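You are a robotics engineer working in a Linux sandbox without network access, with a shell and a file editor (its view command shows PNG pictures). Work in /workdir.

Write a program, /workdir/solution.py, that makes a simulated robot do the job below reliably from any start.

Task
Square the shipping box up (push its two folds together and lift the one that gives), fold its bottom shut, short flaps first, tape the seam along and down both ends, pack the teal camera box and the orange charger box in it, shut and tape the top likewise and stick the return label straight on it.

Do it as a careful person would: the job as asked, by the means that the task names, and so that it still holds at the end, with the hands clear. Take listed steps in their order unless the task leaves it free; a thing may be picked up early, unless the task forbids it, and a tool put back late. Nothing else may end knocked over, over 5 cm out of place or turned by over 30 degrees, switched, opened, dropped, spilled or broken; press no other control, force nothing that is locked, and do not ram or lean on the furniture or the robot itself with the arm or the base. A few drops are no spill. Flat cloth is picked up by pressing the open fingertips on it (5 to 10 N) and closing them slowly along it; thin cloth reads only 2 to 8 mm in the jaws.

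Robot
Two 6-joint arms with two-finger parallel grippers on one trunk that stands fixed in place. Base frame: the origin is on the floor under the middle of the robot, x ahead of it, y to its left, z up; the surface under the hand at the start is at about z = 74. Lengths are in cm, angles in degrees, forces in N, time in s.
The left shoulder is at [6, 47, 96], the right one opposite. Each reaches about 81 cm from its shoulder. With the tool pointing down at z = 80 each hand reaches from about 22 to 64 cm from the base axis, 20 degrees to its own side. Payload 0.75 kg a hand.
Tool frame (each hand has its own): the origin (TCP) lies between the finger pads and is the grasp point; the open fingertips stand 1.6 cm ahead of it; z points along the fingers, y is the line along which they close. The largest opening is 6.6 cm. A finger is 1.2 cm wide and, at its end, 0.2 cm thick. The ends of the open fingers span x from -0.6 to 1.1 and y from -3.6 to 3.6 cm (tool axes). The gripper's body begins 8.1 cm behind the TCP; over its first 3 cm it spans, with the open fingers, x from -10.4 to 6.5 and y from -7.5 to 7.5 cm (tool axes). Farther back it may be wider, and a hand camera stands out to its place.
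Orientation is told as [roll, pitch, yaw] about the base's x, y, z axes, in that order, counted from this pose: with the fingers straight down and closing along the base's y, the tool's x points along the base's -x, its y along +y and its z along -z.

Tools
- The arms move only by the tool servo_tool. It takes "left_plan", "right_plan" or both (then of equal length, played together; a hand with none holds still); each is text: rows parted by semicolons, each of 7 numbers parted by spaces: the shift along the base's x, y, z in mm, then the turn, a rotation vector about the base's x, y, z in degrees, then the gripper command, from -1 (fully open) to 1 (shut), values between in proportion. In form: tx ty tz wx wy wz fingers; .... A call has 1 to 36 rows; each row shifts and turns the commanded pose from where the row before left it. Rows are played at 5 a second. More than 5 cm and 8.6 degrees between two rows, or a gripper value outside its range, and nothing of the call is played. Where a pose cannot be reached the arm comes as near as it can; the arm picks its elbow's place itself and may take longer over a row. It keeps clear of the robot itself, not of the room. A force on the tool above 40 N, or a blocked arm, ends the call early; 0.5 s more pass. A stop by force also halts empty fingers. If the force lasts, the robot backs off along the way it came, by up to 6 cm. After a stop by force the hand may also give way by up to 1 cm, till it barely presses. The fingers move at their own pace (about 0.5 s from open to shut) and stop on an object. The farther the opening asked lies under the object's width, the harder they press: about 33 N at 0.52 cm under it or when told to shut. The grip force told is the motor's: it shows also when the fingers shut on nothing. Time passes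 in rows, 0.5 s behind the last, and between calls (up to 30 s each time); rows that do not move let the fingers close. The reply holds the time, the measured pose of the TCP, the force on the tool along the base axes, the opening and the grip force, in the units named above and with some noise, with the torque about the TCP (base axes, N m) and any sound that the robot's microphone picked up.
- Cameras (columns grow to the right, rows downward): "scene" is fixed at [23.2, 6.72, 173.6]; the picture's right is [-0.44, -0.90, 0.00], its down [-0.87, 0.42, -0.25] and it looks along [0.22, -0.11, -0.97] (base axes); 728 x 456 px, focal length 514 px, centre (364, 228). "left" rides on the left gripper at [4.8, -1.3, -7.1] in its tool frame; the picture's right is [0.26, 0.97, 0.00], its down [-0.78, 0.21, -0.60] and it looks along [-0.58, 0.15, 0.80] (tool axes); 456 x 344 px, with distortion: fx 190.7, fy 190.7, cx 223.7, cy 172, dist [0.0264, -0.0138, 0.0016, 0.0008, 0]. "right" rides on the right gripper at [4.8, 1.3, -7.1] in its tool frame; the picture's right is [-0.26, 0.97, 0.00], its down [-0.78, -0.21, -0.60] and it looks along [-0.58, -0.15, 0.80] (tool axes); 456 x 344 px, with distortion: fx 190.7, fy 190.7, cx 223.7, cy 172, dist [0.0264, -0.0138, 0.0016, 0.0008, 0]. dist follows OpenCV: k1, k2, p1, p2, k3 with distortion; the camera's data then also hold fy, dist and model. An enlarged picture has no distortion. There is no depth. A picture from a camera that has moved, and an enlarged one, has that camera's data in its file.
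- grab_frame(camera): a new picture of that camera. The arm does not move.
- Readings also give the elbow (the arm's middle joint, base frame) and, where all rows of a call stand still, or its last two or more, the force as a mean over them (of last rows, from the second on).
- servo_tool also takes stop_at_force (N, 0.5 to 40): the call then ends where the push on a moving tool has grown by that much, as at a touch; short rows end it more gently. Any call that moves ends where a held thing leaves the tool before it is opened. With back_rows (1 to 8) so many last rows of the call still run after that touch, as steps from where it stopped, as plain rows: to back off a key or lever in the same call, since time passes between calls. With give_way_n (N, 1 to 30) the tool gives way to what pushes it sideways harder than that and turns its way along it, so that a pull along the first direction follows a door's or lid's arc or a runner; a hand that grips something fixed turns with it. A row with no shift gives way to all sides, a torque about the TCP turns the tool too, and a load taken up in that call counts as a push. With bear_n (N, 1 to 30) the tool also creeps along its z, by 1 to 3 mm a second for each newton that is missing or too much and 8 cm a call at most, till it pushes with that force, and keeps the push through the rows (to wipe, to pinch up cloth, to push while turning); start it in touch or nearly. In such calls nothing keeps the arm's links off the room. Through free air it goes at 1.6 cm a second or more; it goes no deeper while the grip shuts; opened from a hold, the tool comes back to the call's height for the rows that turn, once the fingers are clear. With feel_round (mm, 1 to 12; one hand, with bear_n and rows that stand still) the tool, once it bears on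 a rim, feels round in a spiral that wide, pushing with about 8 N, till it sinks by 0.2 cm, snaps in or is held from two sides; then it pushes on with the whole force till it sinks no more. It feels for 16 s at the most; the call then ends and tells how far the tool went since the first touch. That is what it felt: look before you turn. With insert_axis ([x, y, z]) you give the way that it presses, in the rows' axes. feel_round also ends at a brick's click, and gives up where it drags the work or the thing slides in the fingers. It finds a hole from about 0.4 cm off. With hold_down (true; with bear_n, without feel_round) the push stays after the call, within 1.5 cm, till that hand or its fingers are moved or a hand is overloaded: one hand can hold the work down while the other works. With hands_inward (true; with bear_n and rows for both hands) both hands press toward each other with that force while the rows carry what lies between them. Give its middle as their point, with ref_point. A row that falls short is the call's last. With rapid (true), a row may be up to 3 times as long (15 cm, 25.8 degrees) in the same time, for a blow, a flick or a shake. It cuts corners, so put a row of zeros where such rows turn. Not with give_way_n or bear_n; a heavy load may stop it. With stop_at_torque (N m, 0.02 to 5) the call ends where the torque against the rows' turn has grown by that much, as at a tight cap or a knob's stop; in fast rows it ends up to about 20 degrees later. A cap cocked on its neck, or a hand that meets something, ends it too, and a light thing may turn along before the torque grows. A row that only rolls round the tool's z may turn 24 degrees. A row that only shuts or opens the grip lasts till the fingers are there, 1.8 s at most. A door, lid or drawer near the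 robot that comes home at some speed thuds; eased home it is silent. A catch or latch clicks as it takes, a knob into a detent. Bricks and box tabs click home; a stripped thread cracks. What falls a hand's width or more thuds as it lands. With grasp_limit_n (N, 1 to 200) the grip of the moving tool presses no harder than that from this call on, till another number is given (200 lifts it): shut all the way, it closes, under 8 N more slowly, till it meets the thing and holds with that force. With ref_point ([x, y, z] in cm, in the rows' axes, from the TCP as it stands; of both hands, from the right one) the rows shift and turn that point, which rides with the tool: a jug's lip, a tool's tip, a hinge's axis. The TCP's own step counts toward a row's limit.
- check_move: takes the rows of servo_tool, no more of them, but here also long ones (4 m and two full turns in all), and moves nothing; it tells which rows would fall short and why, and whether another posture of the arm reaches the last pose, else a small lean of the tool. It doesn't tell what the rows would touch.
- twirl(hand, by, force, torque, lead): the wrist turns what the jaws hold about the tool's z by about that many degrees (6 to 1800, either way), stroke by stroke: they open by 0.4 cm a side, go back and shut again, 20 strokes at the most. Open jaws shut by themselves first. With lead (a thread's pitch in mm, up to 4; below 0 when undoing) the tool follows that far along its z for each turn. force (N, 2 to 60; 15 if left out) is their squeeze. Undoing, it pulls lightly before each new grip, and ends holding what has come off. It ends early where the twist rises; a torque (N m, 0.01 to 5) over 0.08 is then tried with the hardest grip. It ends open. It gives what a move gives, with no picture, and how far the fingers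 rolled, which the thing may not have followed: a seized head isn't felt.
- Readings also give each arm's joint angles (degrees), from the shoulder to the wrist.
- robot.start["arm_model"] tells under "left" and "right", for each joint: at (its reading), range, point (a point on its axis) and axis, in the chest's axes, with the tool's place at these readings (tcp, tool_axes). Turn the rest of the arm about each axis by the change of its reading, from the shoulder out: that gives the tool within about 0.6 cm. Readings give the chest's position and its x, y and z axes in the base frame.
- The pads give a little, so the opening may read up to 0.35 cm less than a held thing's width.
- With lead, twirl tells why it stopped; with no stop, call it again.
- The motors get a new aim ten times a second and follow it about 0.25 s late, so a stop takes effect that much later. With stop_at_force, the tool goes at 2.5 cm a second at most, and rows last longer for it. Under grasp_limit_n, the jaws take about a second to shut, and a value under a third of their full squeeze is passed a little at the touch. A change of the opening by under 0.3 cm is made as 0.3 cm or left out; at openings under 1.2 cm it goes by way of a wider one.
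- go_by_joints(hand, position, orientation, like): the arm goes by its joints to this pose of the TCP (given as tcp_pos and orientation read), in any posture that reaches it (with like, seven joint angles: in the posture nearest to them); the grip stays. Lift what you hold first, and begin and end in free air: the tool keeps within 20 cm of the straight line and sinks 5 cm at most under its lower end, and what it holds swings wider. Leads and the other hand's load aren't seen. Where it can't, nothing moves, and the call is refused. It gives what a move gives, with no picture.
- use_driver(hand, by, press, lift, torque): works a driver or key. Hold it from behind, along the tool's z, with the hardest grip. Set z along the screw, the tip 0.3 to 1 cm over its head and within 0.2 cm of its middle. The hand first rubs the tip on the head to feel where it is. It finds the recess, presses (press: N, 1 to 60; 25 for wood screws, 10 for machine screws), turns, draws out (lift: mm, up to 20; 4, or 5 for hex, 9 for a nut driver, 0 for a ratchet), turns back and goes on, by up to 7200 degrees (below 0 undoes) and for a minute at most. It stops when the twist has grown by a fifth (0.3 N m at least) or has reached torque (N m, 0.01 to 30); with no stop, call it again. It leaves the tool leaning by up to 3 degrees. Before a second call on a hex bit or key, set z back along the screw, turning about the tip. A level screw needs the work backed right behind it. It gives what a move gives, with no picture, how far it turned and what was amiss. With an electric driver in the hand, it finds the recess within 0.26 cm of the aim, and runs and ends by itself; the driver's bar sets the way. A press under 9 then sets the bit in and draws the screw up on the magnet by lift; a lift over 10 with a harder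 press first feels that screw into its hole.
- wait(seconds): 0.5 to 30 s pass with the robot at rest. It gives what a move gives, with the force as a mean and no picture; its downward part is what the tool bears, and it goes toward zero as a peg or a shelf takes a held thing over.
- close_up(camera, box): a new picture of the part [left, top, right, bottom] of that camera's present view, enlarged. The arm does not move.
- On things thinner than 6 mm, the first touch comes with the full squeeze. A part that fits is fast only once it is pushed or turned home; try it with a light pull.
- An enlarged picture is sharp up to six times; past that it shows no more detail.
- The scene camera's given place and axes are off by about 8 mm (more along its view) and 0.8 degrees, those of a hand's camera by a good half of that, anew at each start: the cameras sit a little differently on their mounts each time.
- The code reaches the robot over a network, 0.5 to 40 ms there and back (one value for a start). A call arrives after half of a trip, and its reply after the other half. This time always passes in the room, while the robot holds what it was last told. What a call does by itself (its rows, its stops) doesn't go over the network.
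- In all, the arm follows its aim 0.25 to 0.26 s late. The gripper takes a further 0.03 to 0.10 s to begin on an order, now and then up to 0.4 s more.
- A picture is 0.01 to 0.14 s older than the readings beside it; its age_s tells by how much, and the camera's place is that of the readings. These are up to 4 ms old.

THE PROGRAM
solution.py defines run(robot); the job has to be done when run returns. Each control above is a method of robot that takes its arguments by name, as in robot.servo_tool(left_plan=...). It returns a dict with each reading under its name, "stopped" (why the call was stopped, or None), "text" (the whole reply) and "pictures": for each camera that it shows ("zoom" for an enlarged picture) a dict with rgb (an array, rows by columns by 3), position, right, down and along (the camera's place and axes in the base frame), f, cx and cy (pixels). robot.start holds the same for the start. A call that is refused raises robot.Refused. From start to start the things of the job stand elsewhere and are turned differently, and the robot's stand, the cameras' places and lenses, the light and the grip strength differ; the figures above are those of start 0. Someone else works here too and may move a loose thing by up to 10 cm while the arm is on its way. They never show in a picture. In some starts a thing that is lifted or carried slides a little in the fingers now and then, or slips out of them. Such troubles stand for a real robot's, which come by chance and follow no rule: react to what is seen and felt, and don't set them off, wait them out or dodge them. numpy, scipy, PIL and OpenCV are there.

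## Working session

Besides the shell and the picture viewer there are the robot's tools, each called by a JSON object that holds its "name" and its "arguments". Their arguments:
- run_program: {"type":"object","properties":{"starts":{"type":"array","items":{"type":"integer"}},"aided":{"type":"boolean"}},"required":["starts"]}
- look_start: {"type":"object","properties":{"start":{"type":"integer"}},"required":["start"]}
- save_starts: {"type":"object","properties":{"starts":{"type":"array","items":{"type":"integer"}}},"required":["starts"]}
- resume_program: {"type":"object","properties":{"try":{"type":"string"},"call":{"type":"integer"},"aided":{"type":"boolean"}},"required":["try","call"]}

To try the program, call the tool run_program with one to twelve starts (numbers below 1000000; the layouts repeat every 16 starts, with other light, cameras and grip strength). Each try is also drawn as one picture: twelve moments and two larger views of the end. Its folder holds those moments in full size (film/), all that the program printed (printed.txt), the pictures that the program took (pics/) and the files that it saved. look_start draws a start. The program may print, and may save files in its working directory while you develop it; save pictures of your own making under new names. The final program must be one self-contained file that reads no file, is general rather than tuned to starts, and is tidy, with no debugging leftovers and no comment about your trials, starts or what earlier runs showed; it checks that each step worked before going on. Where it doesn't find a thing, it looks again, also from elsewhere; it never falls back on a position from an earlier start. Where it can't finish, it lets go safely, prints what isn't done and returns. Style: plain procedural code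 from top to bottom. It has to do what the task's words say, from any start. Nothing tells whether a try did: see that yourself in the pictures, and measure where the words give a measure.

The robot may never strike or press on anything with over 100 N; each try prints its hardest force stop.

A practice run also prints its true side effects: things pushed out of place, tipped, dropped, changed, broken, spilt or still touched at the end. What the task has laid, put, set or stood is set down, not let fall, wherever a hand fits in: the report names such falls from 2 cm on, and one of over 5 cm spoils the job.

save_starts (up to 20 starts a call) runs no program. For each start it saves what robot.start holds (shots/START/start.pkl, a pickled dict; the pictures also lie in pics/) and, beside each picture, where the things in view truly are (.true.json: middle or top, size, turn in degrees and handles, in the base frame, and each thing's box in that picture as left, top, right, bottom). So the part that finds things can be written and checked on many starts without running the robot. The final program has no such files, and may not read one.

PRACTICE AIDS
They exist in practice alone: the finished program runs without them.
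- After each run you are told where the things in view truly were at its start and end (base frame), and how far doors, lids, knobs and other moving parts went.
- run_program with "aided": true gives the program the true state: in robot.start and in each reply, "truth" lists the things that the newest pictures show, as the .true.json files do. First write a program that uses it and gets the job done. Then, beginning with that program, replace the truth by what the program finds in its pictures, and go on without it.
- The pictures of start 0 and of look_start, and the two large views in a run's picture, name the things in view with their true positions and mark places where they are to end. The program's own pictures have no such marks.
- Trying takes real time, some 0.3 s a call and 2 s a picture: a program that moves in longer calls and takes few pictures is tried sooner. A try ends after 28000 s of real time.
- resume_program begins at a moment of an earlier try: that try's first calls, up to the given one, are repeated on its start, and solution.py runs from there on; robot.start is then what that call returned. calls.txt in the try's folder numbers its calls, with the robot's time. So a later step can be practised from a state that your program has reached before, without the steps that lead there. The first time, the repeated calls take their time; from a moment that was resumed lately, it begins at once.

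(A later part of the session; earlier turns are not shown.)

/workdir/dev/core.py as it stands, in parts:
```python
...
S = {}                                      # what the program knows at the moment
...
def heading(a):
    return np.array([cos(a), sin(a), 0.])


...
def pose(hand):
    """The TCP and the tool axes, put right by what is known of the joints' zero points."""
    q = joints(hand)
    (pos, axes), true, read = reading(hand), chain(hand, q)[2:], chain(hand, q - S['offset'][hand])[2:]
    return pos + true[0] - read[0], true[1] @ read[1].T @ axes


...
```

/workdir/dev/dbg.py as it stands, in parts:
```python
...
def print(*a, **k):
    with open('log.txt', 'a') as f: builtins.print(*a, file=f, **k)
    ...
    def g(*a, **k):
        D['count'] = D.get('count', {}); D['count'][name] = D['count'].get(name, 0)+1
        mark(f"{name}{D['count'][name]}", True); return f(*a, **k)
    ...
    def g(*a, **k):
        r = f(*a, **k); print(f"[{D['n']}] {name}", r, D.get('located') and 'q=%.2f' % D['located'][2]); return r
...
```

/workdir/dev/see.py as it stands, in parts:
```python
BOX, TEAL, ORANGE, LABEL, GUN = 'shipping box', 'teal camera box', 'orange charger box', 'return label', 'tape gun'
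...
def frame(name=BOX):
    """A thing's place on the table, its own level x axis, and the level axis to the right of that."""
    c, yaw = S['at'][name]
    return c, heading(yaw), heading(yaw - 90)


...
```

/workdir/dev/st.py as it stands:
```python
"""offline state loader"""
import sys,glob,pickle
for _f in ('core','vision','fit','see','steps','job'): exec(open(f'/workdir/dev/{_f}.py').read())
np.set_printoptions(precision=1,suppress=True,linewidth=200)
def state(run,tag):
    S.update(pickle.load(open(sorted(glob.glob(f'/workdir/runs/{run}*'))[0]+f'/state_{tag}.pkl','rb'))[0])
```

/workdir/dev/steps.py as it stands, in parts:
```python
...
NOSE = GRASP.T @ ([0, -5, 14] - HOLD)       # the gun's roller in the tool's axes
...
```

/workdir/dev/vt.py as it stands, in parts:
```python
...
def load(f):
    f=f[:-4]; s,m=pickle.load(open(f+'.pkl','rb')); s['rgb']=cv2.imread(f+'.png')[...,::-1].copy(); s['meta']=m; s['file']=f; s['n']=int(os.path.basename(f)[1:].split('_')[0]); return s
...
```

```bash
cd /workdir; grep -n "def tape_gun" -A22 dev/fit.py; ./tt 123_start19 1 0 16 | cut -c1-150; ./gg 123_start19 1 0 14 | cut -c1-150; grep -h "tape [01]" runs/12*/log.txt | cut -c1-110 | head -40
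```

```text
206:def tape_gun():
207-    """The gun as it lies on its side, its nose toward x."""
208-    handle = slab((-15.2, -2), (-3.2, -.2), (0, 3))[0]
209-    return shaped([], [disc(3.7, 1.1, 5.4, 5.4), disc(3.7, 1.1, 5.5, 3.7), disc(14.1, -4.9, 5.6, 1.2), handle])
1 goal -14.8 0.0 -3.7 |at -14.9 0.3 -2.8 |F 13 -6 -4 tz 0.05 w 2.18 |G -16.6 1.3 11.4  40.9 -19.8 87.1 y-6 t90
2 goal -14.3 0.0 -3.7 |at -14.3 0.2 -3.6 |F -15 4 -5 tz 0.12 w 2.18 |G -16.3 1.3 10.4  
3 goal -13.2 -0.1 -2.8 |at -13.2 0.0 -3.3 |F -18 6 -7 tz 0.11 w 2.18 |G -15.2 1.1 10.9  
4 goal -12.7 -0.1 -4.8 |at -12.1 -0.0 -4.9 |F -8 3 -2 tz -0.45 w 2.18 |G -14.5 1.0 9.2  
5 goal -11.4 -0.1 -2.6 |at -11.1 -0.1 -2.9 |F -5 0 -10 tz -0.48 w 2.24 |G -14.7 1.2 11.0  
6 goal -10.1 -0.1 -4.8 |at -9.7 0.1 -4.1 |F 1 -2 -0 tz -0.54 w 2.34 |G -14.5 1.2 9.7  
7 goal -8.9 -0.2 -2.4 |at -8.7 -0.1 -2.9 |F -8 2 -12 tz -0.57 w 2.41 |G -14.8 1.4 10.7  
8 goal -7.6 -0.3 -4.4 |at -7.4 -0.2 -3.8 |F -5 1 -1 tz -0.65 w 2.54 |G -14.5 1.3 9.5  
9 goal -6.4 -0.2 -2.0 |at -6.7 -0.2 -2.4 |F -8 1 -12 tz -0.72 w 2.61 |G -14.9 1.5 10.7  
10 goal -5.2 -0.3 -3.8 |at -5.5 -0.2 -3.2 |F -5 0 1 tz -0.88 w 2.74 |G -14.6 1.3 9.5  
11 goal -4.0 -0.3 -1.2 |at -4.8 -0.2 -1.8 |F -8 1 -12 tz -0.98 w 2.84 |G -14.9 1.5 10.4  
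12 goal -14.3 -0.0 -3.7 |at -14.3 0.2 -2.8 |F 13 -4 -3 tz 0.21 w 2.18 |G -16.4 1.8 10.4  
13 goal -14.3 1.4 -3.7 |at -14.6 1.6 -2.8 |F 13 -7 -4 tz 0.14 w 2.18 |G -16.4 3.1 10.4  
14 goal -13.2 1.3 -2.8 |at -13.3 1.4 -3.2 |F -18 7 -7 tz 0.10 w 2.18 |G -15.4 3.1 9.9  
15 goal -12.6 1.3 -4.8 |at -11.8 1.6 -5.0 |F -10 2 -3 tz -0.46 w 2.18 |G -14.6 3.2 8.0  
16 goal -11.4 1.2 -2.6 |at -10.9 1.5 -3.1 |F -6 1 -11 tz -0.45 w 2.24 |G -14.7 3.3 9.9  
0 take_gun:1933 h 2.6 0.1 0.6 d -9.4 1.7 -0.9 swing -5 pry 10 w 2.18 tz 0.21 | d in box -4.0 0.3 -8.7 y2 t92 
1 tape_seam:1933 h 2.2 -0.1 0.3 d -9.3 1.7 -0.5 swing -3 pry 10 w 2.18 tz 0.05 | d in box -3.8 0.3 -8.7 y0 t91 
2 tape_seam:1933 h 2.2 -0.1 0.4 d -9.3 1.7 -0.5 swing -3 pry 10 w 2.18 tz 0.12 | d in box -3.6 0.1 -8.8 y-1 t91 
3 tape_seam:1933 h 2.2 -0.1 0.3 d -9.3 1.7 -0.5 swing -3 pry 10 w 2.18 tz 0.11 | d in box -3.5 0.1 -8.8 y-2 t91 
4 tape_seam:1933 h 2.2 -0.1 0.3 d -9.3 1.9 -0.5 swing -3 pry 11 w 2.18 tz -0.45 | d in box -3.6 0.1 -8.8 y-1 t91 
5 tape_seam:1933 h 2.1 -0.3 0.2 d -9.3 2.4 -0.3 swing -2 pry 14 w 2.24 tz -0.48 | d in box -3.6 0.3 -8.9 y3 t91 
6 tape_seam:1933 h 2.0 -0.3 0.3 d -9.1 2.9 -0.3 swing -2 pry 18 w 2.34 tz -0.54 | d in box -3.6 0.4 -8.8 y8 t93 
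7 tape_seam:1933 h 1.9 -0.5 0.2 d -8.9 3.4 -0.2 swing -1 pry 21 w 2.41 tz -0.57 | d in box -3.6 0.4 -8.8 y8 t92 
8 tape_seam:1933 h 1.8 -0.5 0.2 d -8.7 3.9 -0.1 swing -0 pry 24 w 2.54 tz -0.65 | d in box -3.7 0.6 -8.8 y12 t93 
9 tape_seam:1933 h 1.7 -0.5 0.2 d -8.5 4.3 -0.0 swing -0 pry 27 w 2.61 tz -0.72 | d in box -3.5 0.6 -8.8 y13 t93 
10 tape_seam:1933 h 1.6 -0.6 0.2 d -8.3 4.7 -0.1 swing -0 pry 30 w 2.74 tz -0.88 | d in box -3.6 0.6 -8.8 y15 t94 
11 tape_seam:1933 h 1.4 -0.6 0.2 d -8.0 5.0 -0.0 swing -0 pry 32 w 2.84 tz -0.98 | d in box -3.4 0.6 -8.8 y16 t94 
12 tape_seam:1933 h 1.2 -0.1 0.2 d -9.4 1.7 0.1 swing 1 pry 10 w 2.18 tz 0.21 | d in box -3.7 0.9 -8.7 y16 t95 
13 tape_seam:1933 h 1.1 -0.1 0.2 d -9.3 1.7 0.1 swing 0 pry 10 w 2.18 tz 0.14 | d in box -3.7 0.8 -8.6 y14 t94 
14 tape_seam:1933 h 1.2 -0.2 0.3 d -9.4 1.7 0.0 swing 0 pry 10 w 2.18 tz 0.10 | d in box -3.6 0.6 -8.8 y14 t94 
[531] tape 1 rrrrrrrrrrrrrrrrrS grip 30
[779] tape 1 rrrrrrrrrrrrrrrrrSrS grip 29
[473] tape 1 rrrrrrrrrrrrrrrrS grip 33
[731] tape 1 rrSrSrrrrrrrrrrrrrrrrSrSrS grip 33
[410] tape 1 rrrrrrrrrrrrrrrrS grip 33
[660] tape 1 rrrrrrrrrrrrrrrrrS grip 33
[452] tape 0 rrrSrrrrrrrrrrrS grip 22
[554] tape 0.5 rrrrrrrrrrrrrrS grip 22
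[652] tape 1 rrrrrrrrrrrrrrrS grip 22
[908] tape 1 rSrSrrrrrrrrrrrrrrrrrSrS grip 22
[508] tape 1 rrrrrrrrrrrrrrrrrS grip 33
[785] tape 1 rrrrrrrrrrrrrrrrrSrS grip 33
[432] tape 1 rrrrrrrrrrrrrrrrS grip 33
[683] tape 1 rrrrrrrrrrrrrrrrrSrS grip 32
[478] tape 1 rrrrrrrrrrrrrrrrS grip 23
[746] tape 1 rrrrrrrrrrrrrrrrrrSrrS grip 23
[495] tape 1 rrrrrrrrrrrrrrrrS grip 26
[751] tape 1 rrrSrSrrrrrrrrrrrrrrrrSrrS grip 26
[415] tape 1 rrrrrrrrrrrrrrrrrS grip 30
[691] tape 1 rrrrrrrrrrrrrrrrSrS grip 30
[476] tape 1 rrrrrrrrrrrrrrrrS grip 22
[729] tape 1 rSrSrrrrrrrrrrrrrrrSrrSrS grip 22
[569] tape 1 rrrrrrrrrrrrrrrrS grip 33
[819] tape 1 rrrrrrrrrrrrrrrrrS grip 32
[441] tape 1 rrrrrrrrrrrrrrrrS grip 26
[693] tape 1 rrSrSrrrrrrrrrrrrrrrrSrS grip 26
[467] tape 1 rrrrrrrrrrrrrrrrrS grip 33
[715] tape 1 rrrrrrrrrrrrrrrrrSrS grip 33
[439] tape 1 rrrrrrrrrrrrrrrrrrS grip 33
[685] tape 1 rrrrrrrrrrrrrrrrSrS grip 33
[477] tape 1 rrrrrrrrrrrrrrrrS grip 31
[730] tape 1 rrrrrrrrrrrrrrrrSrS grip 31
[435] tape 0  grip 20
[554] tape 0  grip 20
[475] tape 0.5 rrrrrrrrrrrrrrrrrS grip 33
[568] tape 1 rrrrrrrrrrrrrrrrS grip 33
[830] tape 1 rSrSrSrrrrrrrrrrrrrrSrS grip 33
[527] tape 0  grip 21
[464] tape 1 rrrrrrrrrrrrrrrrrS grip 30
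[716] tape 1 rrrrrrrrrrrrrrrrSrS grip 31
```

```bash
cd /workdir; cat > lat <<'E'
#!/usr/bin/env python3
"""lat RUN.. : true lateral place of the roller off the true seam while wedging on the far wall"""
import sys,json
exec(open('/workdir/dev/st.py').read())
for d in sorted(sum((glob.glob(f'/workdir/runs/{a}*') for a in sys.argv[1:]),[])):
    J=[json.loads(l) for l in open(d+'/data.jsonl')] if glob.glob(d+'/state_tape_seam*') else []
    for p in sorted(glob.glob(d+'/state_tape_seam*.pkl')):
        st,D=pickle.load(open(p,'rb')); S.update(st); c,m,v=frame(); out=[]; box=D['all'][BOX]; bl=None
        for j in J:
            if j['n']<=D['n']: continue
            if 'tape_seam' not in j['by']: break
            r=S['now']=j['r']; pos,axes=pose('right'); T={t['name']:t for t in r.get('truth',[])}; g=T.get('red tape gun'); box=T.get(BOX,box)
            if not g: continue
            vv=heading(box['yaw']+90); vv*=np.sign(vv@v); mid=np.array(box['centre']); mid=mid+8.0*vv*np.sign((c-mid)@vv)
            cc,h=np.array(g['centre']),np.array(g['handles'][0]); zg=(cc-h-1.7*axes[:,1])/9.4
            roll=cc+14*zg-5*axes[:,1]
            out.append(((roll-mid)@vv,(axes.T@r['right_wrist_torque'])[2],(c-mid)@vv,(pos+axes@NOSE-c)@v,r['right_width']))
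            if 'rip' in (r.get('heard') or ''): break
        o=np.array(out)
        print(d.split('/')[-1],p[-5],'grip %.0f'%r['right_grasp_force'],'n',len(o),'boxerr %.1f'%o[0,2],'lat3 %.1f'%o[2,0],'end %.1f'%o[-1,0],'tz %.2f w %.2f'%(o[-1,1],o[-1,4]), '' if len(o)<14 else ' '.join('%.1f'%x for x in o[:,0]))
E
chmod +x lat; ./lat 119 120 121 122 123
```

```text
119_start20 1 grip 33 n 5 boxerr 0.2 lat3 -0.0 end 0.1 tz -0.86 w 2.19 
119_start20 2 grip 34 n 5 boxerr 0.1 lat3 -0.5 end -0.4 tz -0.83 w 2.16 
119_start23 1 grip 33 n 5 boxerr 0.5 lat3 -0.4 end -0.2 tz -0.72 w 2.18 
119_start23 2 grip 33 n 6 boxerr 0.4 lat3 -1.0 end -1.0 tz -0.76 w 2.21 
119_start32 1 grip 34 n 5 boxerr 0.4 lat3 -0.7 end -0.8 tz -0.82 w 2.16 
119_start32 2 grip 33 n 5 boxerr 0.4 lat3 -0.8 end -0.4 tz -0.87 w 2.18 
119_start40 1 grip 26 n 6 boxerr -0.2 lat3 -1.4 end -0.4 tz -0.84 w 2.05 
119_start40 2 grip 26 n 8 boxerr -0.4 lat3 -1.0 end -0.5 tz -0.85 w 2.43 
119_start41 1 grip 33 n 6 boxerr 0.7 lat3 -0.2 end -0.2 tz -0.80 w 2.26 
119_start41 2 grip 33 n 5 boxerr 0.5 lat3 -0.1 end -0.2 tz -0.67 w 2.19 
119_start44 1 grip 33 n 5 boxerr 0.2 lat3 -0.9 end -0.7 tz -0.76 w 2.16 
119_start44 2 grip 33 n 5 boxerr 0.0 lat3 -0.5 end -0.4 tz -0.82 w 2.16 
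120_start18 1 grip 29 n 7 boxerr -0.4 lat3 -0.7 end 0.6 tz -0.79 w 2.36 
120_start18 2 grip 29 n 7 boxerr -0.5 lat3 -0.4 end -0.1 tz -0.75 w 2.34 
120_start27 1 grip 33 n 5 boxerr 0.3 lat3 0.3 end 0.2 tz -0.80 w 2.18 
120_start27 2 grip 32 n 13 boxerr 0.3 lat3 -1.3 end 0.7 tz -0.84 w 1.97 
120_start30 1 grip 33 n 5 boxerr -0.3 lat3 0.3 end 0.2 tz -0.81 w 2.17 
120_start30 2 grip 33 n 6 boxerr -0.3 lat3 0.1 end -0.2 tz -0.94 w 2.21 
120_start42 1 grip 22 n 8 boxerr -0.5 lat3 0.6 end 1.6 tz -0.74 w 2.47 
120_start42 2 grip 22 n 8 boxerr -0.5 lat3 0.1 end 1.0 tz -0.80 w 2.47 
120_start42 3 grip 22 n 8 boxerr -0.6 lat3 0.0 end 1.0 tz -0.79 w 2.47 
120_start42 4 grip 22 n 8 boxerr -0.5 lat3 -0.0 end 0.4 tz -0.80 w 2.45 
121_start17 1 grip 33 n 5 boxerr 0.4 lat3 -0.8 end -0.1 tz -0.71 w 2.18 
121_start17 2 grip 33 n 5 boxerr 0.4 lat3 0.0 end -0.2 tz -0.69 w 2.18 
121_start21 1 grip 33 n 6 boxerr 0.4 lat3 0.0 end 0.5 tz -0.84 w 2.24 
121_start21 2 grip 33 n 5 boxerr 0.2 lat3 -0.5 end -0.4 tz -0.70 w 2.18 
121_start22 1 grip 23 n 8 boxerr -0.3 lat3 -0.0 end 1.1 tz -0.75 w 2.46 
121_start22 2 grip 23 n 9 boxerr -0.3 lat3 0.6 end 0.5 tz -0.86 w 2.51 
121_start29 1 grip 26 n 6 boxerr 0.2 lat3 -0.4 end 0.3 tz -0.67 w 2.28 
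121_start29 2 grip 26 n 7 boxerr 0.3 lat3 -0.4 end -0.1 tz -0.80 w 2.34 
121_start3 1 grip 30 n 5 boxerr -0.5 lat3 0.4 end 0.8 tz -0.73 w 2.20 
121_start3 2 grip 30 n 6 boxerr -0.6 lat3 -0.5 end -0.4 tz -0.81 w 2.24 
121_start7 1 grip 22 n 8 boxerr 0.4 lat3 0.0 end 0.8 tz -0.77 w 2.48 
121_start7 2 grip 22 n 8 boxerr 0.2 lat3 -1.2 end -0.1 tz -0.78 w 2.48 
122_start24 1 grip 33 n 8 boxerr -0.1 lat3 -1.4 end -0.6 tz -1.24 w 2.23 
122_start24 2 grip 33 n 5 boxerr -0.3 lat3 0.5 end 0.4 tz -0.70 w 2.19 
122_start28 1 grip 26 n 6 boxerr 0.2 lat3 -0.8 end -0.4 tz -0.81 w 2.29 
122_start28 2 grip 26 n 7 boxerr 0.1 lat3 -1.2 end -0.5 tz -0.76 w 2.37 
122_start31 1 grip 33 n 5 boxerr 0.2 lat3 -0.1 end -0.1 tz -0.78 w 2.17 
122_start31 2 grip 33 n 5 boxerr 0.2 lat3 -0.5 end -0.7 tz -0.69 w 2.17 
122_start36 1 grip 33 n 5 boxerr 0.1 lat3 0.0 end 0.0 tz -0.72 w 2.17 
122_start36 2 grip 33 n 5 boxerr 0.1 lat3 -0.5 end -0.4 tz -0.79 w 2.17 
122_start48 1 grip 31 n 6 boxerr 0.5 lat3 -0.0 end 0.4 tz -0.78 w 2.28 
122_start48 2 grip 31 n 6 boxerr 0.3 lat3 -0.7 end -0.4 tz -0.80 w 2.24 
123_start19 1 grip 20 n 34 boxerr -0.5 lat3 0.9 end 2.0 tz 0.25 w 2.18 1.3 1.1 0.9 0.8 1.3 1.4 1.5 1.7 1.8 1.7 1.8 2.7 3.9 3.6 3.9 3.9 3.7 3.5 3.9 3.7 4.1 4.0 4.6 1.7 1.6 1.8 1.5 1.6 1.2 1.5 1.3 1.5 1.5 2.0
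123_start19 2 grip 20 n 34 boxerr -1.3 lat3 -0.8 end 0.3 tz 0.23 w 2.18 -0.4 -0.7 -0.8 -0.1 -0.8 -0.9 -0.6 -0.4 -0.5 -0.1 -0.2 0.8 2.3 2.0 2.6 2.1 1.5 1.7 1.8 1.8 2.0 1.9 2.8 -0.2 -0.2 0.3 -0.4 -0.7 -0.5 -0.6 -0.5 -0.4 -0.7 0.3
123_start33 1 grip 33 n 5 boxerr 0.5 lat3 -0.6 end -0.5 tz -0.80 w 2.16 
123_start33 2 grip 33 n 5 boxerr 0.5 lat3 -0.5 end -0.5 tz -0.80 w 2.18 
123_start33 3 grip 33 n 13 boxerr 0.5 lat3 -3.4 end 0.9 tz -0.89 w 1.99 
123_start38 1 grip 21 n 34 boxerr -0.3 lat3 0.5 end 2.1 tz 0.18 w 2.18 0.8 0.5 0.5 0.9 1.3 1.2 1.3 1.7 1.7 1.8 2.0 2.4 3.8 3.7 3.8 3.7 3.7 3.6 3.7 3.7 4.0 3.9 4.4 1.6 1.6 1.8 1.2 1.5 1.1 1.4 1.4 1.6 1.4 2.1
123_start45 1 grip 31 n 5 boxerr 0.0 lat3 -0.7 end -0.2 tz -0.76 w 2.18 
123_start45 2 grip 31 n 5 boxerr 0.2 lat3 -0.3 end -0.2 tz -0.79 w 2.19 
```

```bash
cd /workdir; cat > lat2 <<'E'
#!/usr/bin/env python3
"""lat2 RUN.. : true lateral place of the roller off the believed seam and swing through a whole pass"""
import sys,json
exec(open('/workdir/dev/st.py').read())
for d in sorted(sum((glob.glob(f'/workdir/runs/{a}*') for a in sys.argv[1:]),[])):
    J=[json.loads(l) for l in open(d+'/data.jsonl')] if glob.glob(d+'/state_tape_seam*') else []
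    for p in sorted(glob.glob(d+'/state_tape_seam*.pkl')):
        st,D=pickle.load(open(p,'rb')); S.update(st); c,m,v=frame(); out=[]; box=D['all'][BOX]; bl=None
        for j in J:
            if j['n']<=D['n']: continue
            if 'tape_seam' not in j['by']: break
            r=S['now']=j['r']; pos,axes=pose('right'); T={t['name']:t for t in r.get('truth',[])}; g=T.get('red tape gun'); box=T.get(BOX,box)
            if not g: continue
            vv=heading(box['yaw']+90); vv*=np.sign(vv@v); mid=np.array(box['centre']); mid=mid+8.0*vv*np.sign((c-mid)@vv)
            cc,h=np.array(g['centre']),np.array(g['handles'][0]); zg=(cc-h-1.7*axes[:,1])/9.4
            roll=cc+14*zg-5*axes[:,1]
            out.append(((roll-mid)@vv,math.degrees(math.asin(np.clip(zg@axes[:,2],-1,1))),(roll-c)@m,(roll[2]-c[2]-S['box']['rim'])))
        o=np.array(out)
        print(d.split('/')[-1],p[-5],'grip %.0f'%r['right_grasp_force'],'lat',' '.join('%.0f'%(10*x) for x in o[2:-1,0]))
        print('      swing',' '.join('%.0f'%x for x in o[2:-1,1]))
E
chmod +x lat2; ./lat2 120_start42 121_start22 121_start7 121_start29 122_start28 121_start3 122_start31 122_start36
```

```text
120_start42 1 grip 22 lat 6 9 10 12 13 16 15 15 14 16 24 21 16 20 17 10 11 10 8 9 7 8 7 7 8 5 9 8 6 8 11 12 12 16 17 15 16 17 18
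      swing -4 -3 -2 -1 -1 0 -1 -0 -0 -0 -0 -0 -0 1 -0 0 0 0 -0 0 0 0 -0 -0 -0 -0 -1 -0 -1 -0 0 1 1 2 2 2 2 1 1
120_start42 2 grip 22 lat 1 2 6 9 7 10 12 11 14 12 24 19 21 14 13 13 9 11 7 8 7 9 8 8 9 7 14 6 6 8 12 14 16 17 18 24 20 21 21 22
      swing -5 -5 -4 -2 -2 -2 -1 -1 -1 -1 -0 0 0 -1 -1 -1 -2 -1 -2 -2 -2 -2 -2 -2 -1 -1 -2 -3 -2 -2 -1 -1 -0 -0 -0 0 0 -0 0 0
120_start42 3 grip 22 lat 0 1 4 7 7 10 10 11 11 11 20 17 16 10 10 13 12 9 11 11 7 9 11 7 9 11 13 12 12 15 13 15 21 19 21 21
      swing -5 -4 -4 -3 -3 -2 -2 -1 -1 -1 -1 -1 -1 -2 -2 -1 -2 -2 -2 -2 -2 -2 -2 -2 -2 -2 -2 -2 -1 -1 -1 -1 1 -0 -0 -0
120_start42 4 grip 22 lat -0 3 0 2 3 4 6 8 8 8 18 15 9 11 12 11 10 7 9 8 7 7 7 6 7 1 10 6 -1 4 6 13 11 14 19 18 17 15 17
      swing -5 -4 -4 -3 -3 -3 -2 -2 -2 -2 -2 -1 -2 -2 -1 -2 -2 -2 -2 -2 -3 -3 -3 -3 -3 -3 -4 -4 -4 -4 -3 -3 -2 -2 -1 -1 -1 -1 -1
121_start22 1 grip 23 lat -0 1 6 9 10 11 11 12 12 15 22 18 16 16 16 15 18 16 16 14 13 13 13 13 16 14 12 12 18 14 11 13 14 18 20 21 23 24 25
      swing -4 -4 -2 -1 -1 -0 -0 -0 0 1 1 0 0 1 1 0 1 0 1 0 -0 -0 -0 -0 0 -0 0 0 -0 -1 -1 -1 0 0 1 1 1 1 1
121_start22 2 grip 23 lat 6 6 3 4 4 6 5 4 6 6 4 16 11 8 6 6 7 0 0 -5 -4 -2 -1 -3 -1 -1 -2 -8 -6 -1 -9 -11 -8 -5 2 6 4 5 8
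      swing -3 -3 -2 -3 -2 -2 -2 -2 -2 -2 -2 -2 -2 -2 -2 -2 -2 -4 -4 -4 -4 -4 -4 -4 -3 -4 -4 -5 -4 -5 -6 -6 -5 -5 -4 -3 -3 -2 -2
121_start29 1 grip 26 lat -4 -5 0 3 4 3 4 2 15 10 10 7 8 8 5 5 2 3 1 3 3 2 4 -4 -4 8 3 3 5 6 8 10 10 14 13
      swing -7 -7 -5 -5 -4 -3 -3 -4 -3 -3 -3 -3 -3 -3 -4 -4 -4 -4 -5 -4 -4 -4 -4 -5 -5 -4 -4 -4 -4 -3 -4 -3 -3 -2 -2
121_start29 2 grip 26 lat -4 0 -0 1 -1 1 0 3 4 15 11 7 5 7 7 5 0 -0 1 3 0 2 2 3 -3 -2 6 3 -1 -2 1 6 9 9 10 11
      swing -6 -5 -4 -4 -4 -4 -4 -3 -3 -4 -3 -3 -4 -3 -3 -4 -5 -5 -5 -4 -5 -4 -4 -4 -5 -5 -5 -5 -5 -6 -5 -5 -4 -4 -3 -3
121_start3 1 grip 30 lat 4 4 8 11 10 11 10 15 13 11 10 10 9 9 6 3 0 0 2 -0 0 0 -7 -7 3 1 -1 -6 -2 -0 3 2 3 4 5
      swing -5 -5 -3 -3 -3 -3 -3 -2 -2 -2 -2 -2 -2 -2 -2 -3 -4 -3 -3 -3 -3 -3 -4 -3 -3 -4 -3 -4 -4 -3 -3 -3 -2 -2 -2
121_start3 2 grip 30 lat -5 -2 -5 -4 -5 -4 -1 1 8 4 2 -0 2 2 -1 1 0 -2 0 -1 -2 -2 -1 -7 -5 2 -2 -9 -6 -5 1 2 3 4 7
      swing -6 -6 -5 -5 -5 -5 -4 -4 -4 -4 -4 -5 -4 -4 -4 -4 -4 -5 -4 -4 -5 -5 -4 -5 -4 -5 -6 -6 -5 -6 -5 -5 -4 -4 -3
121_start7 1 grip 22 lat 0 2 3 4 4 8 10 7 9 10 20 16 9 12 11 11 10 9 8 5 2 3 6 5 3 -1 3 1 -0 2 6 9 11 13 18 17 14 15 16
      swing -5 -5 -4 -3 -3 -2 -2 -2 -2 -2 -1 -1 -2 -2 -2 -2 -1 -2 -2 -3 -3 -3 -3 -3 -3 -3 -4 -3 -4 -4 -3 -2 -1 -1 -1 -1 -1 -1 -1
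121_start7 2 grip 22 lat -12 -8 -7 -4 -1 -1 -2 -1 -1 -1 13 10 7 8 6 4 4 3 0 -1 -3 -2 -3 -1 -2 -7 -7 0 -5 -6 -5 -4 5 4 8 9 9 9 5
      swing -7 -6 -5 -4 -3 -4 -4 -3 -3 -3 -1 -1 -2 -2 -2 -2 -2 -3 -3 -4 -4 -4 -4 -4 -4 -5 -5 -4 -5 -5 -5 -4 -3 -3 -2 -2 -2 -2 -2
122_start28 1 grip 26 lat -8 -9 -4 -4 -2 -1 -1 -1 12 11 8 8 10 7 7 7 7 9 7 11 10 11 4 4 15 9 4 6 5 14 14 15 15 15
      swing -7 -6 -5 -4 -4 -3 -3 -3 -2 -1 -2 -2 -1 -1 -1 -2 -2 -1 -2 -2 -2 -1 -2 -2 -1 -3 -3 -3 -3 -2 -2 -1 -1 -0
122_start28 2 grip 26 lat -12 -10 -10 -6 -5 -4 -3 -3 -2 11 9 6 7 5 7 6 8 6 6 7 7 8 8 5 4 2 11 6 -1 3 5 9 11 11 12 12
      swing -7 -6 -5 -4 -4 -4 -3 -3 -3 -2 -1 -2 -1 -2 -1 -2 -1 -2 -2 -3 -2 -2 -2 -3 -2 -3 -3 -3 -4 -4 -3 -3 -2 -3 -1 -1
122_start31 1 grip 33 lat -1 -0 -1 1 -0 2 4 12 9 4 5 3 5 4 2 2 1 0 0 3 1 -3 -4 3 2 -2 -2 -2 -0 -1 0 1
      swing -6 -5 -4 -4 -4 -3 -3 -3 -3 -3 -3 -3 -3 -3 -3 -3 -4 -4 -4 -3 -4 -4 -4 -4 -4 -4 -4 -5 -4 -4 -3 -3
122_start31 2 grip 33 lat -5 -2 -7 -4 -5 -1 -0 10 6 2 2 1 3 1 1 1 3 1 1 1 1 -1 -1 7 1 -2 -1 -5 1 3 3 6 5 6
      swing -5 -5 -4 -4 -4 -4 -4 -3 -3 -3 -3 -3 -3 -4 -4 -4 -3 -4 -4 -4 -4 -4 -4 -4 -5 -5 -5 -5 -5 -4 -4 -4 -4 -4
122_start36 1 grip 33 lat 0 0 0 3 4 4 5 11 6 3 1 -0 -2 -2 -5 -7 -5 -5 -7 -8 -6 -10 -12 -5 -6 -10 -13 -15 -15 -13 -15 -14
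      swing -5 -5 -4 -3 -3 -3 -3 -4 -3 -3 -4 -3 -3 -3 -3 -4 -4 -3 -4 -4 -3 -4 -3 -3 -4 -4 -5 -6 -6 -5 -5 -4
122_start36 2 grip 33 lat -5 -2 -4 -4 -3 -5 -2 13 9 5 6 8 6 5 4 3 2 2 2 1 2 2 -1 -1 7 8 1 2 2 -0 -0 2
      swing -6 -6 -6 -5 -5 -5 -5 -4 -3 -4 -4 -3 -3 -3 -4 -4 -4 -4 -4 -4 -4 -4 -4 -4 -4 -4 -4 -5 -5 -5 -5 -4
```

```bash
cd /workdir; ./gg 123_start38 1 30 50 | cut -c1-130; ./s 123_start38/ 14 150; echo; ./gg 123_start19 1 33 44 | cut -c1-130; ./gg 120_start42 1 40 52 | cut -c1-130
```

```text
30 tape_seam:1933 h 0.9 -0.3 -0.3 d -8.7 3.8 0.4 swing 3 pry 24 w 2.46 tz -0.62 | d in box -3.5 1.2 -8.8 y29 t97 
31 tape_seam:1933 h 0.7 -0.2 -0.4 d -8.5 4.1 0.5 swing 4 pry 26 w 2.54 tz -0.74 | d in box -3.3 1.1 -8.8 y29 t97 
32 tape_seam:1933 h 0.7 -0.2 -0.4 d -8.3 4.6 0.6 swing 4 pry 29 w 2.66 tz -0.76 | d in box -3.4 1.2 -8.8 y30 t97 
33 tape_seam:1933 h 0.6 -0.2 -0.4 d -8.0 5.0 0.5 swing 4 pry 32 w 2.77 tz -0.91 | d in box -3.3 1.1 -8.8 y31 t97 
34 tape_seam:1933 h 0.3 -0.1 -0.3 d -9.3 1.9 0.6 swing 4 pry 11 w 2.18 tz 0.18 | d in box -3.9 1.3 -8.6 y24 t98 
35 eturn_gun:1933 h 0.2 0.0 -0.3 d -9.4 1.9 0.5 swing 3 pry 11 w 2.18 tz 0.13 | d in box -4.4 1.8 -8.3 y27 t101 
36 eturn_gun:1933 h -6.0 0.1 5.2 d 7.0 4.8 4.3 swing 148 pry 30 w 0.0 tz 0.01 | d in box 6.7 6.7 0.6 y140 t176 
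37 let_go:409 h -9.1 -2.3 17.4 d 7.0 4.8 4.3 swing 149 pry 30 w 0.0 tz 0.02 | d in box 6.7 6.7 0.6 y140 t176 
38 park:378 h -1.2 -25.0 29.5 d 3.2 8.7 1.8 swing 151 pry 67 w 0.0 tz 0.02 | d in box 6.7 6.7 0.6 y140 t176 
39 swing:961 h -1.2 -25.0 29.5 d 3.2 8.7 1.8 swing 151 pry 67 w 0.0 tz -0.04 | d in box 6.7 6.7 0.6 y140 t176 
40 swing:961 h 11.1 -33.0 23.2 d 3.4 8.5 2.5 swing 143 pry 64 w 0.0 tz -0.04 | d in box 6.7 6.7 0.6 y140 t176 
41 views:962 h 11.1 -33.0 23.2 d 3.4 8.5 2.5 swing 144 pry 64 w 0.0 tz -0.02 | d in box 6.7 6.7 0.6 y140 t176 
45 ready:1537 h 11.3 -33.1 23.2 d 3.4 8.5 2.5 swing 143 pry 64 w 0.0 tz 0.00 | d in box 6.7 6.7 0.6 y140 t176 
46 ready:1537 h 11.3 -33.1 23.2 d 3.4 8.5 2.5 swing 143 pry 64 w 0.0 tz -0.02 | d in box 6.7 6.7 0.6 y140 t176 
47 ready:1537 h 11.3 -33.2 23.2 d 3.4 8.5 2.5 swing 143 pry 64 w 0.0 tz -0.02 | d in box 6.7 6.7 0.6 y140 t176 
49 long_flap:1537 h 11.3 -33.2 23.2 d 3.4 8.5 2.5 swing 143 pry 64 w 0.0 tz -0.00 | d in box 6.7 6.7 0.6 y140 t176 
50 long_flap:1537 h 11.3 -33.1 23.2 d 3.4 8.5 2.5 swing 143 pry 64 w 0.0 tz -0.00 | d in box 6.7 6.7 0.6 y140 t176 
== 123_start38
Trouble: the tape gun is not to be seen
[618] >> right hand out of reach, approached as far as the arm can: row 13 (row 13: joint 5 at its end (1 is at the shoulder); short by 0.9 cm and 0.0
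[625] saw slr 39.7 -9.2 170 q=0.31/0.87 w90 f54 90 30 90 | T c=38.4 -17.1 87.1 y-10 t90 bF=53 bK=31 bL=88 bR=92 tF=1 wL=90
[639] saw s 38.9 -10.8 173 q=0.32/0.65 w90 f90 90 90 90 | T c=37.9 -18.7 87.1 y-8 t90 bF=90 bK=90 bL=90 bR=92 tF=9 tK=1 wL=89
[641] saw s 39.2 -10.5 171 q=0.27/0.67 w90 f90 90 90 90 | T c=38.0 -18.2 87.1 y-8 t90 bF=90 bK=84 bL=90 bR=92 tF=6 tK=4 wL=89
[648] saw sr 39.1 -10.5 171 q=0.33/0.73 w90 f81 90 90 90 | T c=38.0 -18.2 87.1 y-8 t90 bF=90 bK=84 bL=90 bR=92 tF=5 tK=4 wL=89
[652] MISS tape sr 30.3 -40.7 -11 q=0.10/0.90  | T 34.4 -39.3 76.7 y140.0 t176
[653] MISS tape srl 29.0 -38.7 -26 q=0.07/0.89  | T 34.4 -39.3 76.7 y140.0 t176
[656] MISS tape srlsr 30.3 -40.6 -10 q=0.08/0.93  | T 34.4 -39.3 76.7 y140.0 t176
[661] MISS tape srlsrsr 29.0 -39.9 -5 q=0.08/0.92  | T 34.4 -39.3 76.7 y140.0 t176
Trouble: the tape gun is not to be seen
GAVE UP seal_bottom
MARK end 661 t=1186
[662] >> right hand out of reach, approached as far as the arm can: row 13 (row 13: joint 5 at its end (1 is at the shoulder); short by 0.8 cm and 0.0

33 tape_seam:1933 h -0.3 -0.0 0.3 d -8.1 5.0 0.3 swing 2 pry 32 w 2.81 tz -0.88 | d in box -3.3 0.9 -8.9 y28 t96 
34 tape_seam:1933 h -0.7 -0.1 0.3 d -9.4 1.7 0.4 swing 2 pry 10 w 2.18 tz 0.25 | d in box -3.7 1.1 -8.7 y22 t96 
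35 eturn_gun:1933 h -0.7 0.0 0.3 d -9.3 1.7 0.3 swing 2 pry 11 w 2.18 tz 0.08 | d in box -4.5 1.5 -8.2 y24 t99 
36 eturn_gun:1933 h -2.8 0.7 -1.8 d -9.4 1.6 -0.7 swing -5 pry 10 w 1.95 tz 0.16 | d in box -8.8 3.3 -1.4 y5 t11 
37 eturn_gun:1933 h -2.9 0.6 -2.0 d -9.3 1.7 -0.7 swing -4 pry 10 w 1.91 tz 0.03 | d in box -8.1 5.0 -0.5 y16 t6 
38 eturn_gun:1933 h -2.9 0.0 -1.2 d -9.3 1.8 -1.1 swing -7 pry 11 w 6.57 tz -0.05 | d in box -8.1 5.1 0.0 y17 t0 
39 eturn_gun:1933 h -4.3 0.0 10.6 d -9.3 1.8 -1.2 swing -7 pry 11 w 6.57 tz -0.02 | d in box -8.1 5.1 0.0 y17 t0 
40 see_gun:1933 h 17.8 -4.3 32.7 d -8.3 -0.5 4.7 swing 29 pry -3 w 6.57 tz 0.04 | d in box -8.1 5.1 0.0 y17 t0 
41 see_gun:1933 h 0.7 -0.2 36.0 d -9.3 -0.9 1.9 swing 12 pry -5 w 6.57 tz 0.07 | d in box -8.1 5.1 0.0 y17 t0 
42 see_gun:1933 h 0.7 -0.2 36.0 d -9.3 -0.9 1.9 swing 12 pry -5 w 6.57 tz 0.04 | d in box -8.1 5.1 0.0 y17 t0 
40 tape_seam:1889 h 1.4 0.5 -0.2 d -9.3 -1.8 0.2 swing 1 pry -11 w 2.86 tz 1.20 | d in box -7.6 1.0 -5.5 y4 t93 
41 tape_seam:1889 h 1.4 0.5 -0.2 d -9.3 -1.9 0.2 swing 1 pry -11 w 2.86 tz 1.11 | d in box -7.1 1.0 -6.2 y4 t93 snap
42 tape_seam:1889 h 1.3 0.3 -0.1 d -9.4 -1.0 0.3 swing 2 pry -6 w 2.64 tz 0.20 | d in box -3.6 1.0 -8.7 y18 t94 
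43 eturn_gun:1889 h 1.4 0.5 0.1 d -9.5 0.0 0.2 swing 1 pry 0 w 2.42 tz 0.11 | d in box -2.5 1.3 -9.1 y54 t97 
44 eturn_gun:1889 h 1.1 0.4 -0.8 d -9.3 1.9 -0.9 swing -5 pry 12 w 2.18 tz 0.06 | d in box -8.6 4.0 -0.3 y10 t3 
45 eturn_gun:1889 h 1.1 0.2 -0.3 d -9.2 1.9 -1.2 swing -7 pry 11 w 6.6 tz -0.02 | d in box -8.6 4.0 0.0 y10 t0 
46 eturn_gun:1889 h -0.2 0.0 11.8 d -9.2 1.9 -1.1 swing -7 pry 12 w 6.6 tz 0.01 | d in box -8.6 4.0 0.0 y10 t0 
47 see_gun:1889 h 30.4 -2.7 24.8 d -7.7 -0.3 5.6 swing 36 pry -2 w 6.6 tz 0.04 | d in box -8.6 4.0 0.0 y10 t0 
48 see_gun:1889 h 4.6 1.5 34.3 d -9.3 -1.2 1.2 swing 7 pry -7 w 6.6 tz -0.01 | d in box -8.6 4.0 0.0 y10 t0 
49 see_gun:1889 h 4.5 1.6 34.3 d -9.3 -1.2 1.2 swing 7 pry -7 w 6.6 tz 0.05 | d in box -8.6 4.0 0.0 y10 t0 
52 tape:1890 h 4.5 1.6 34.3 d -9.3 -1.2 1.2 swing 7 pry -7 w 6.6 tz 0.03 | d in box -8.6 4.0 0.0 y10 t0 
```

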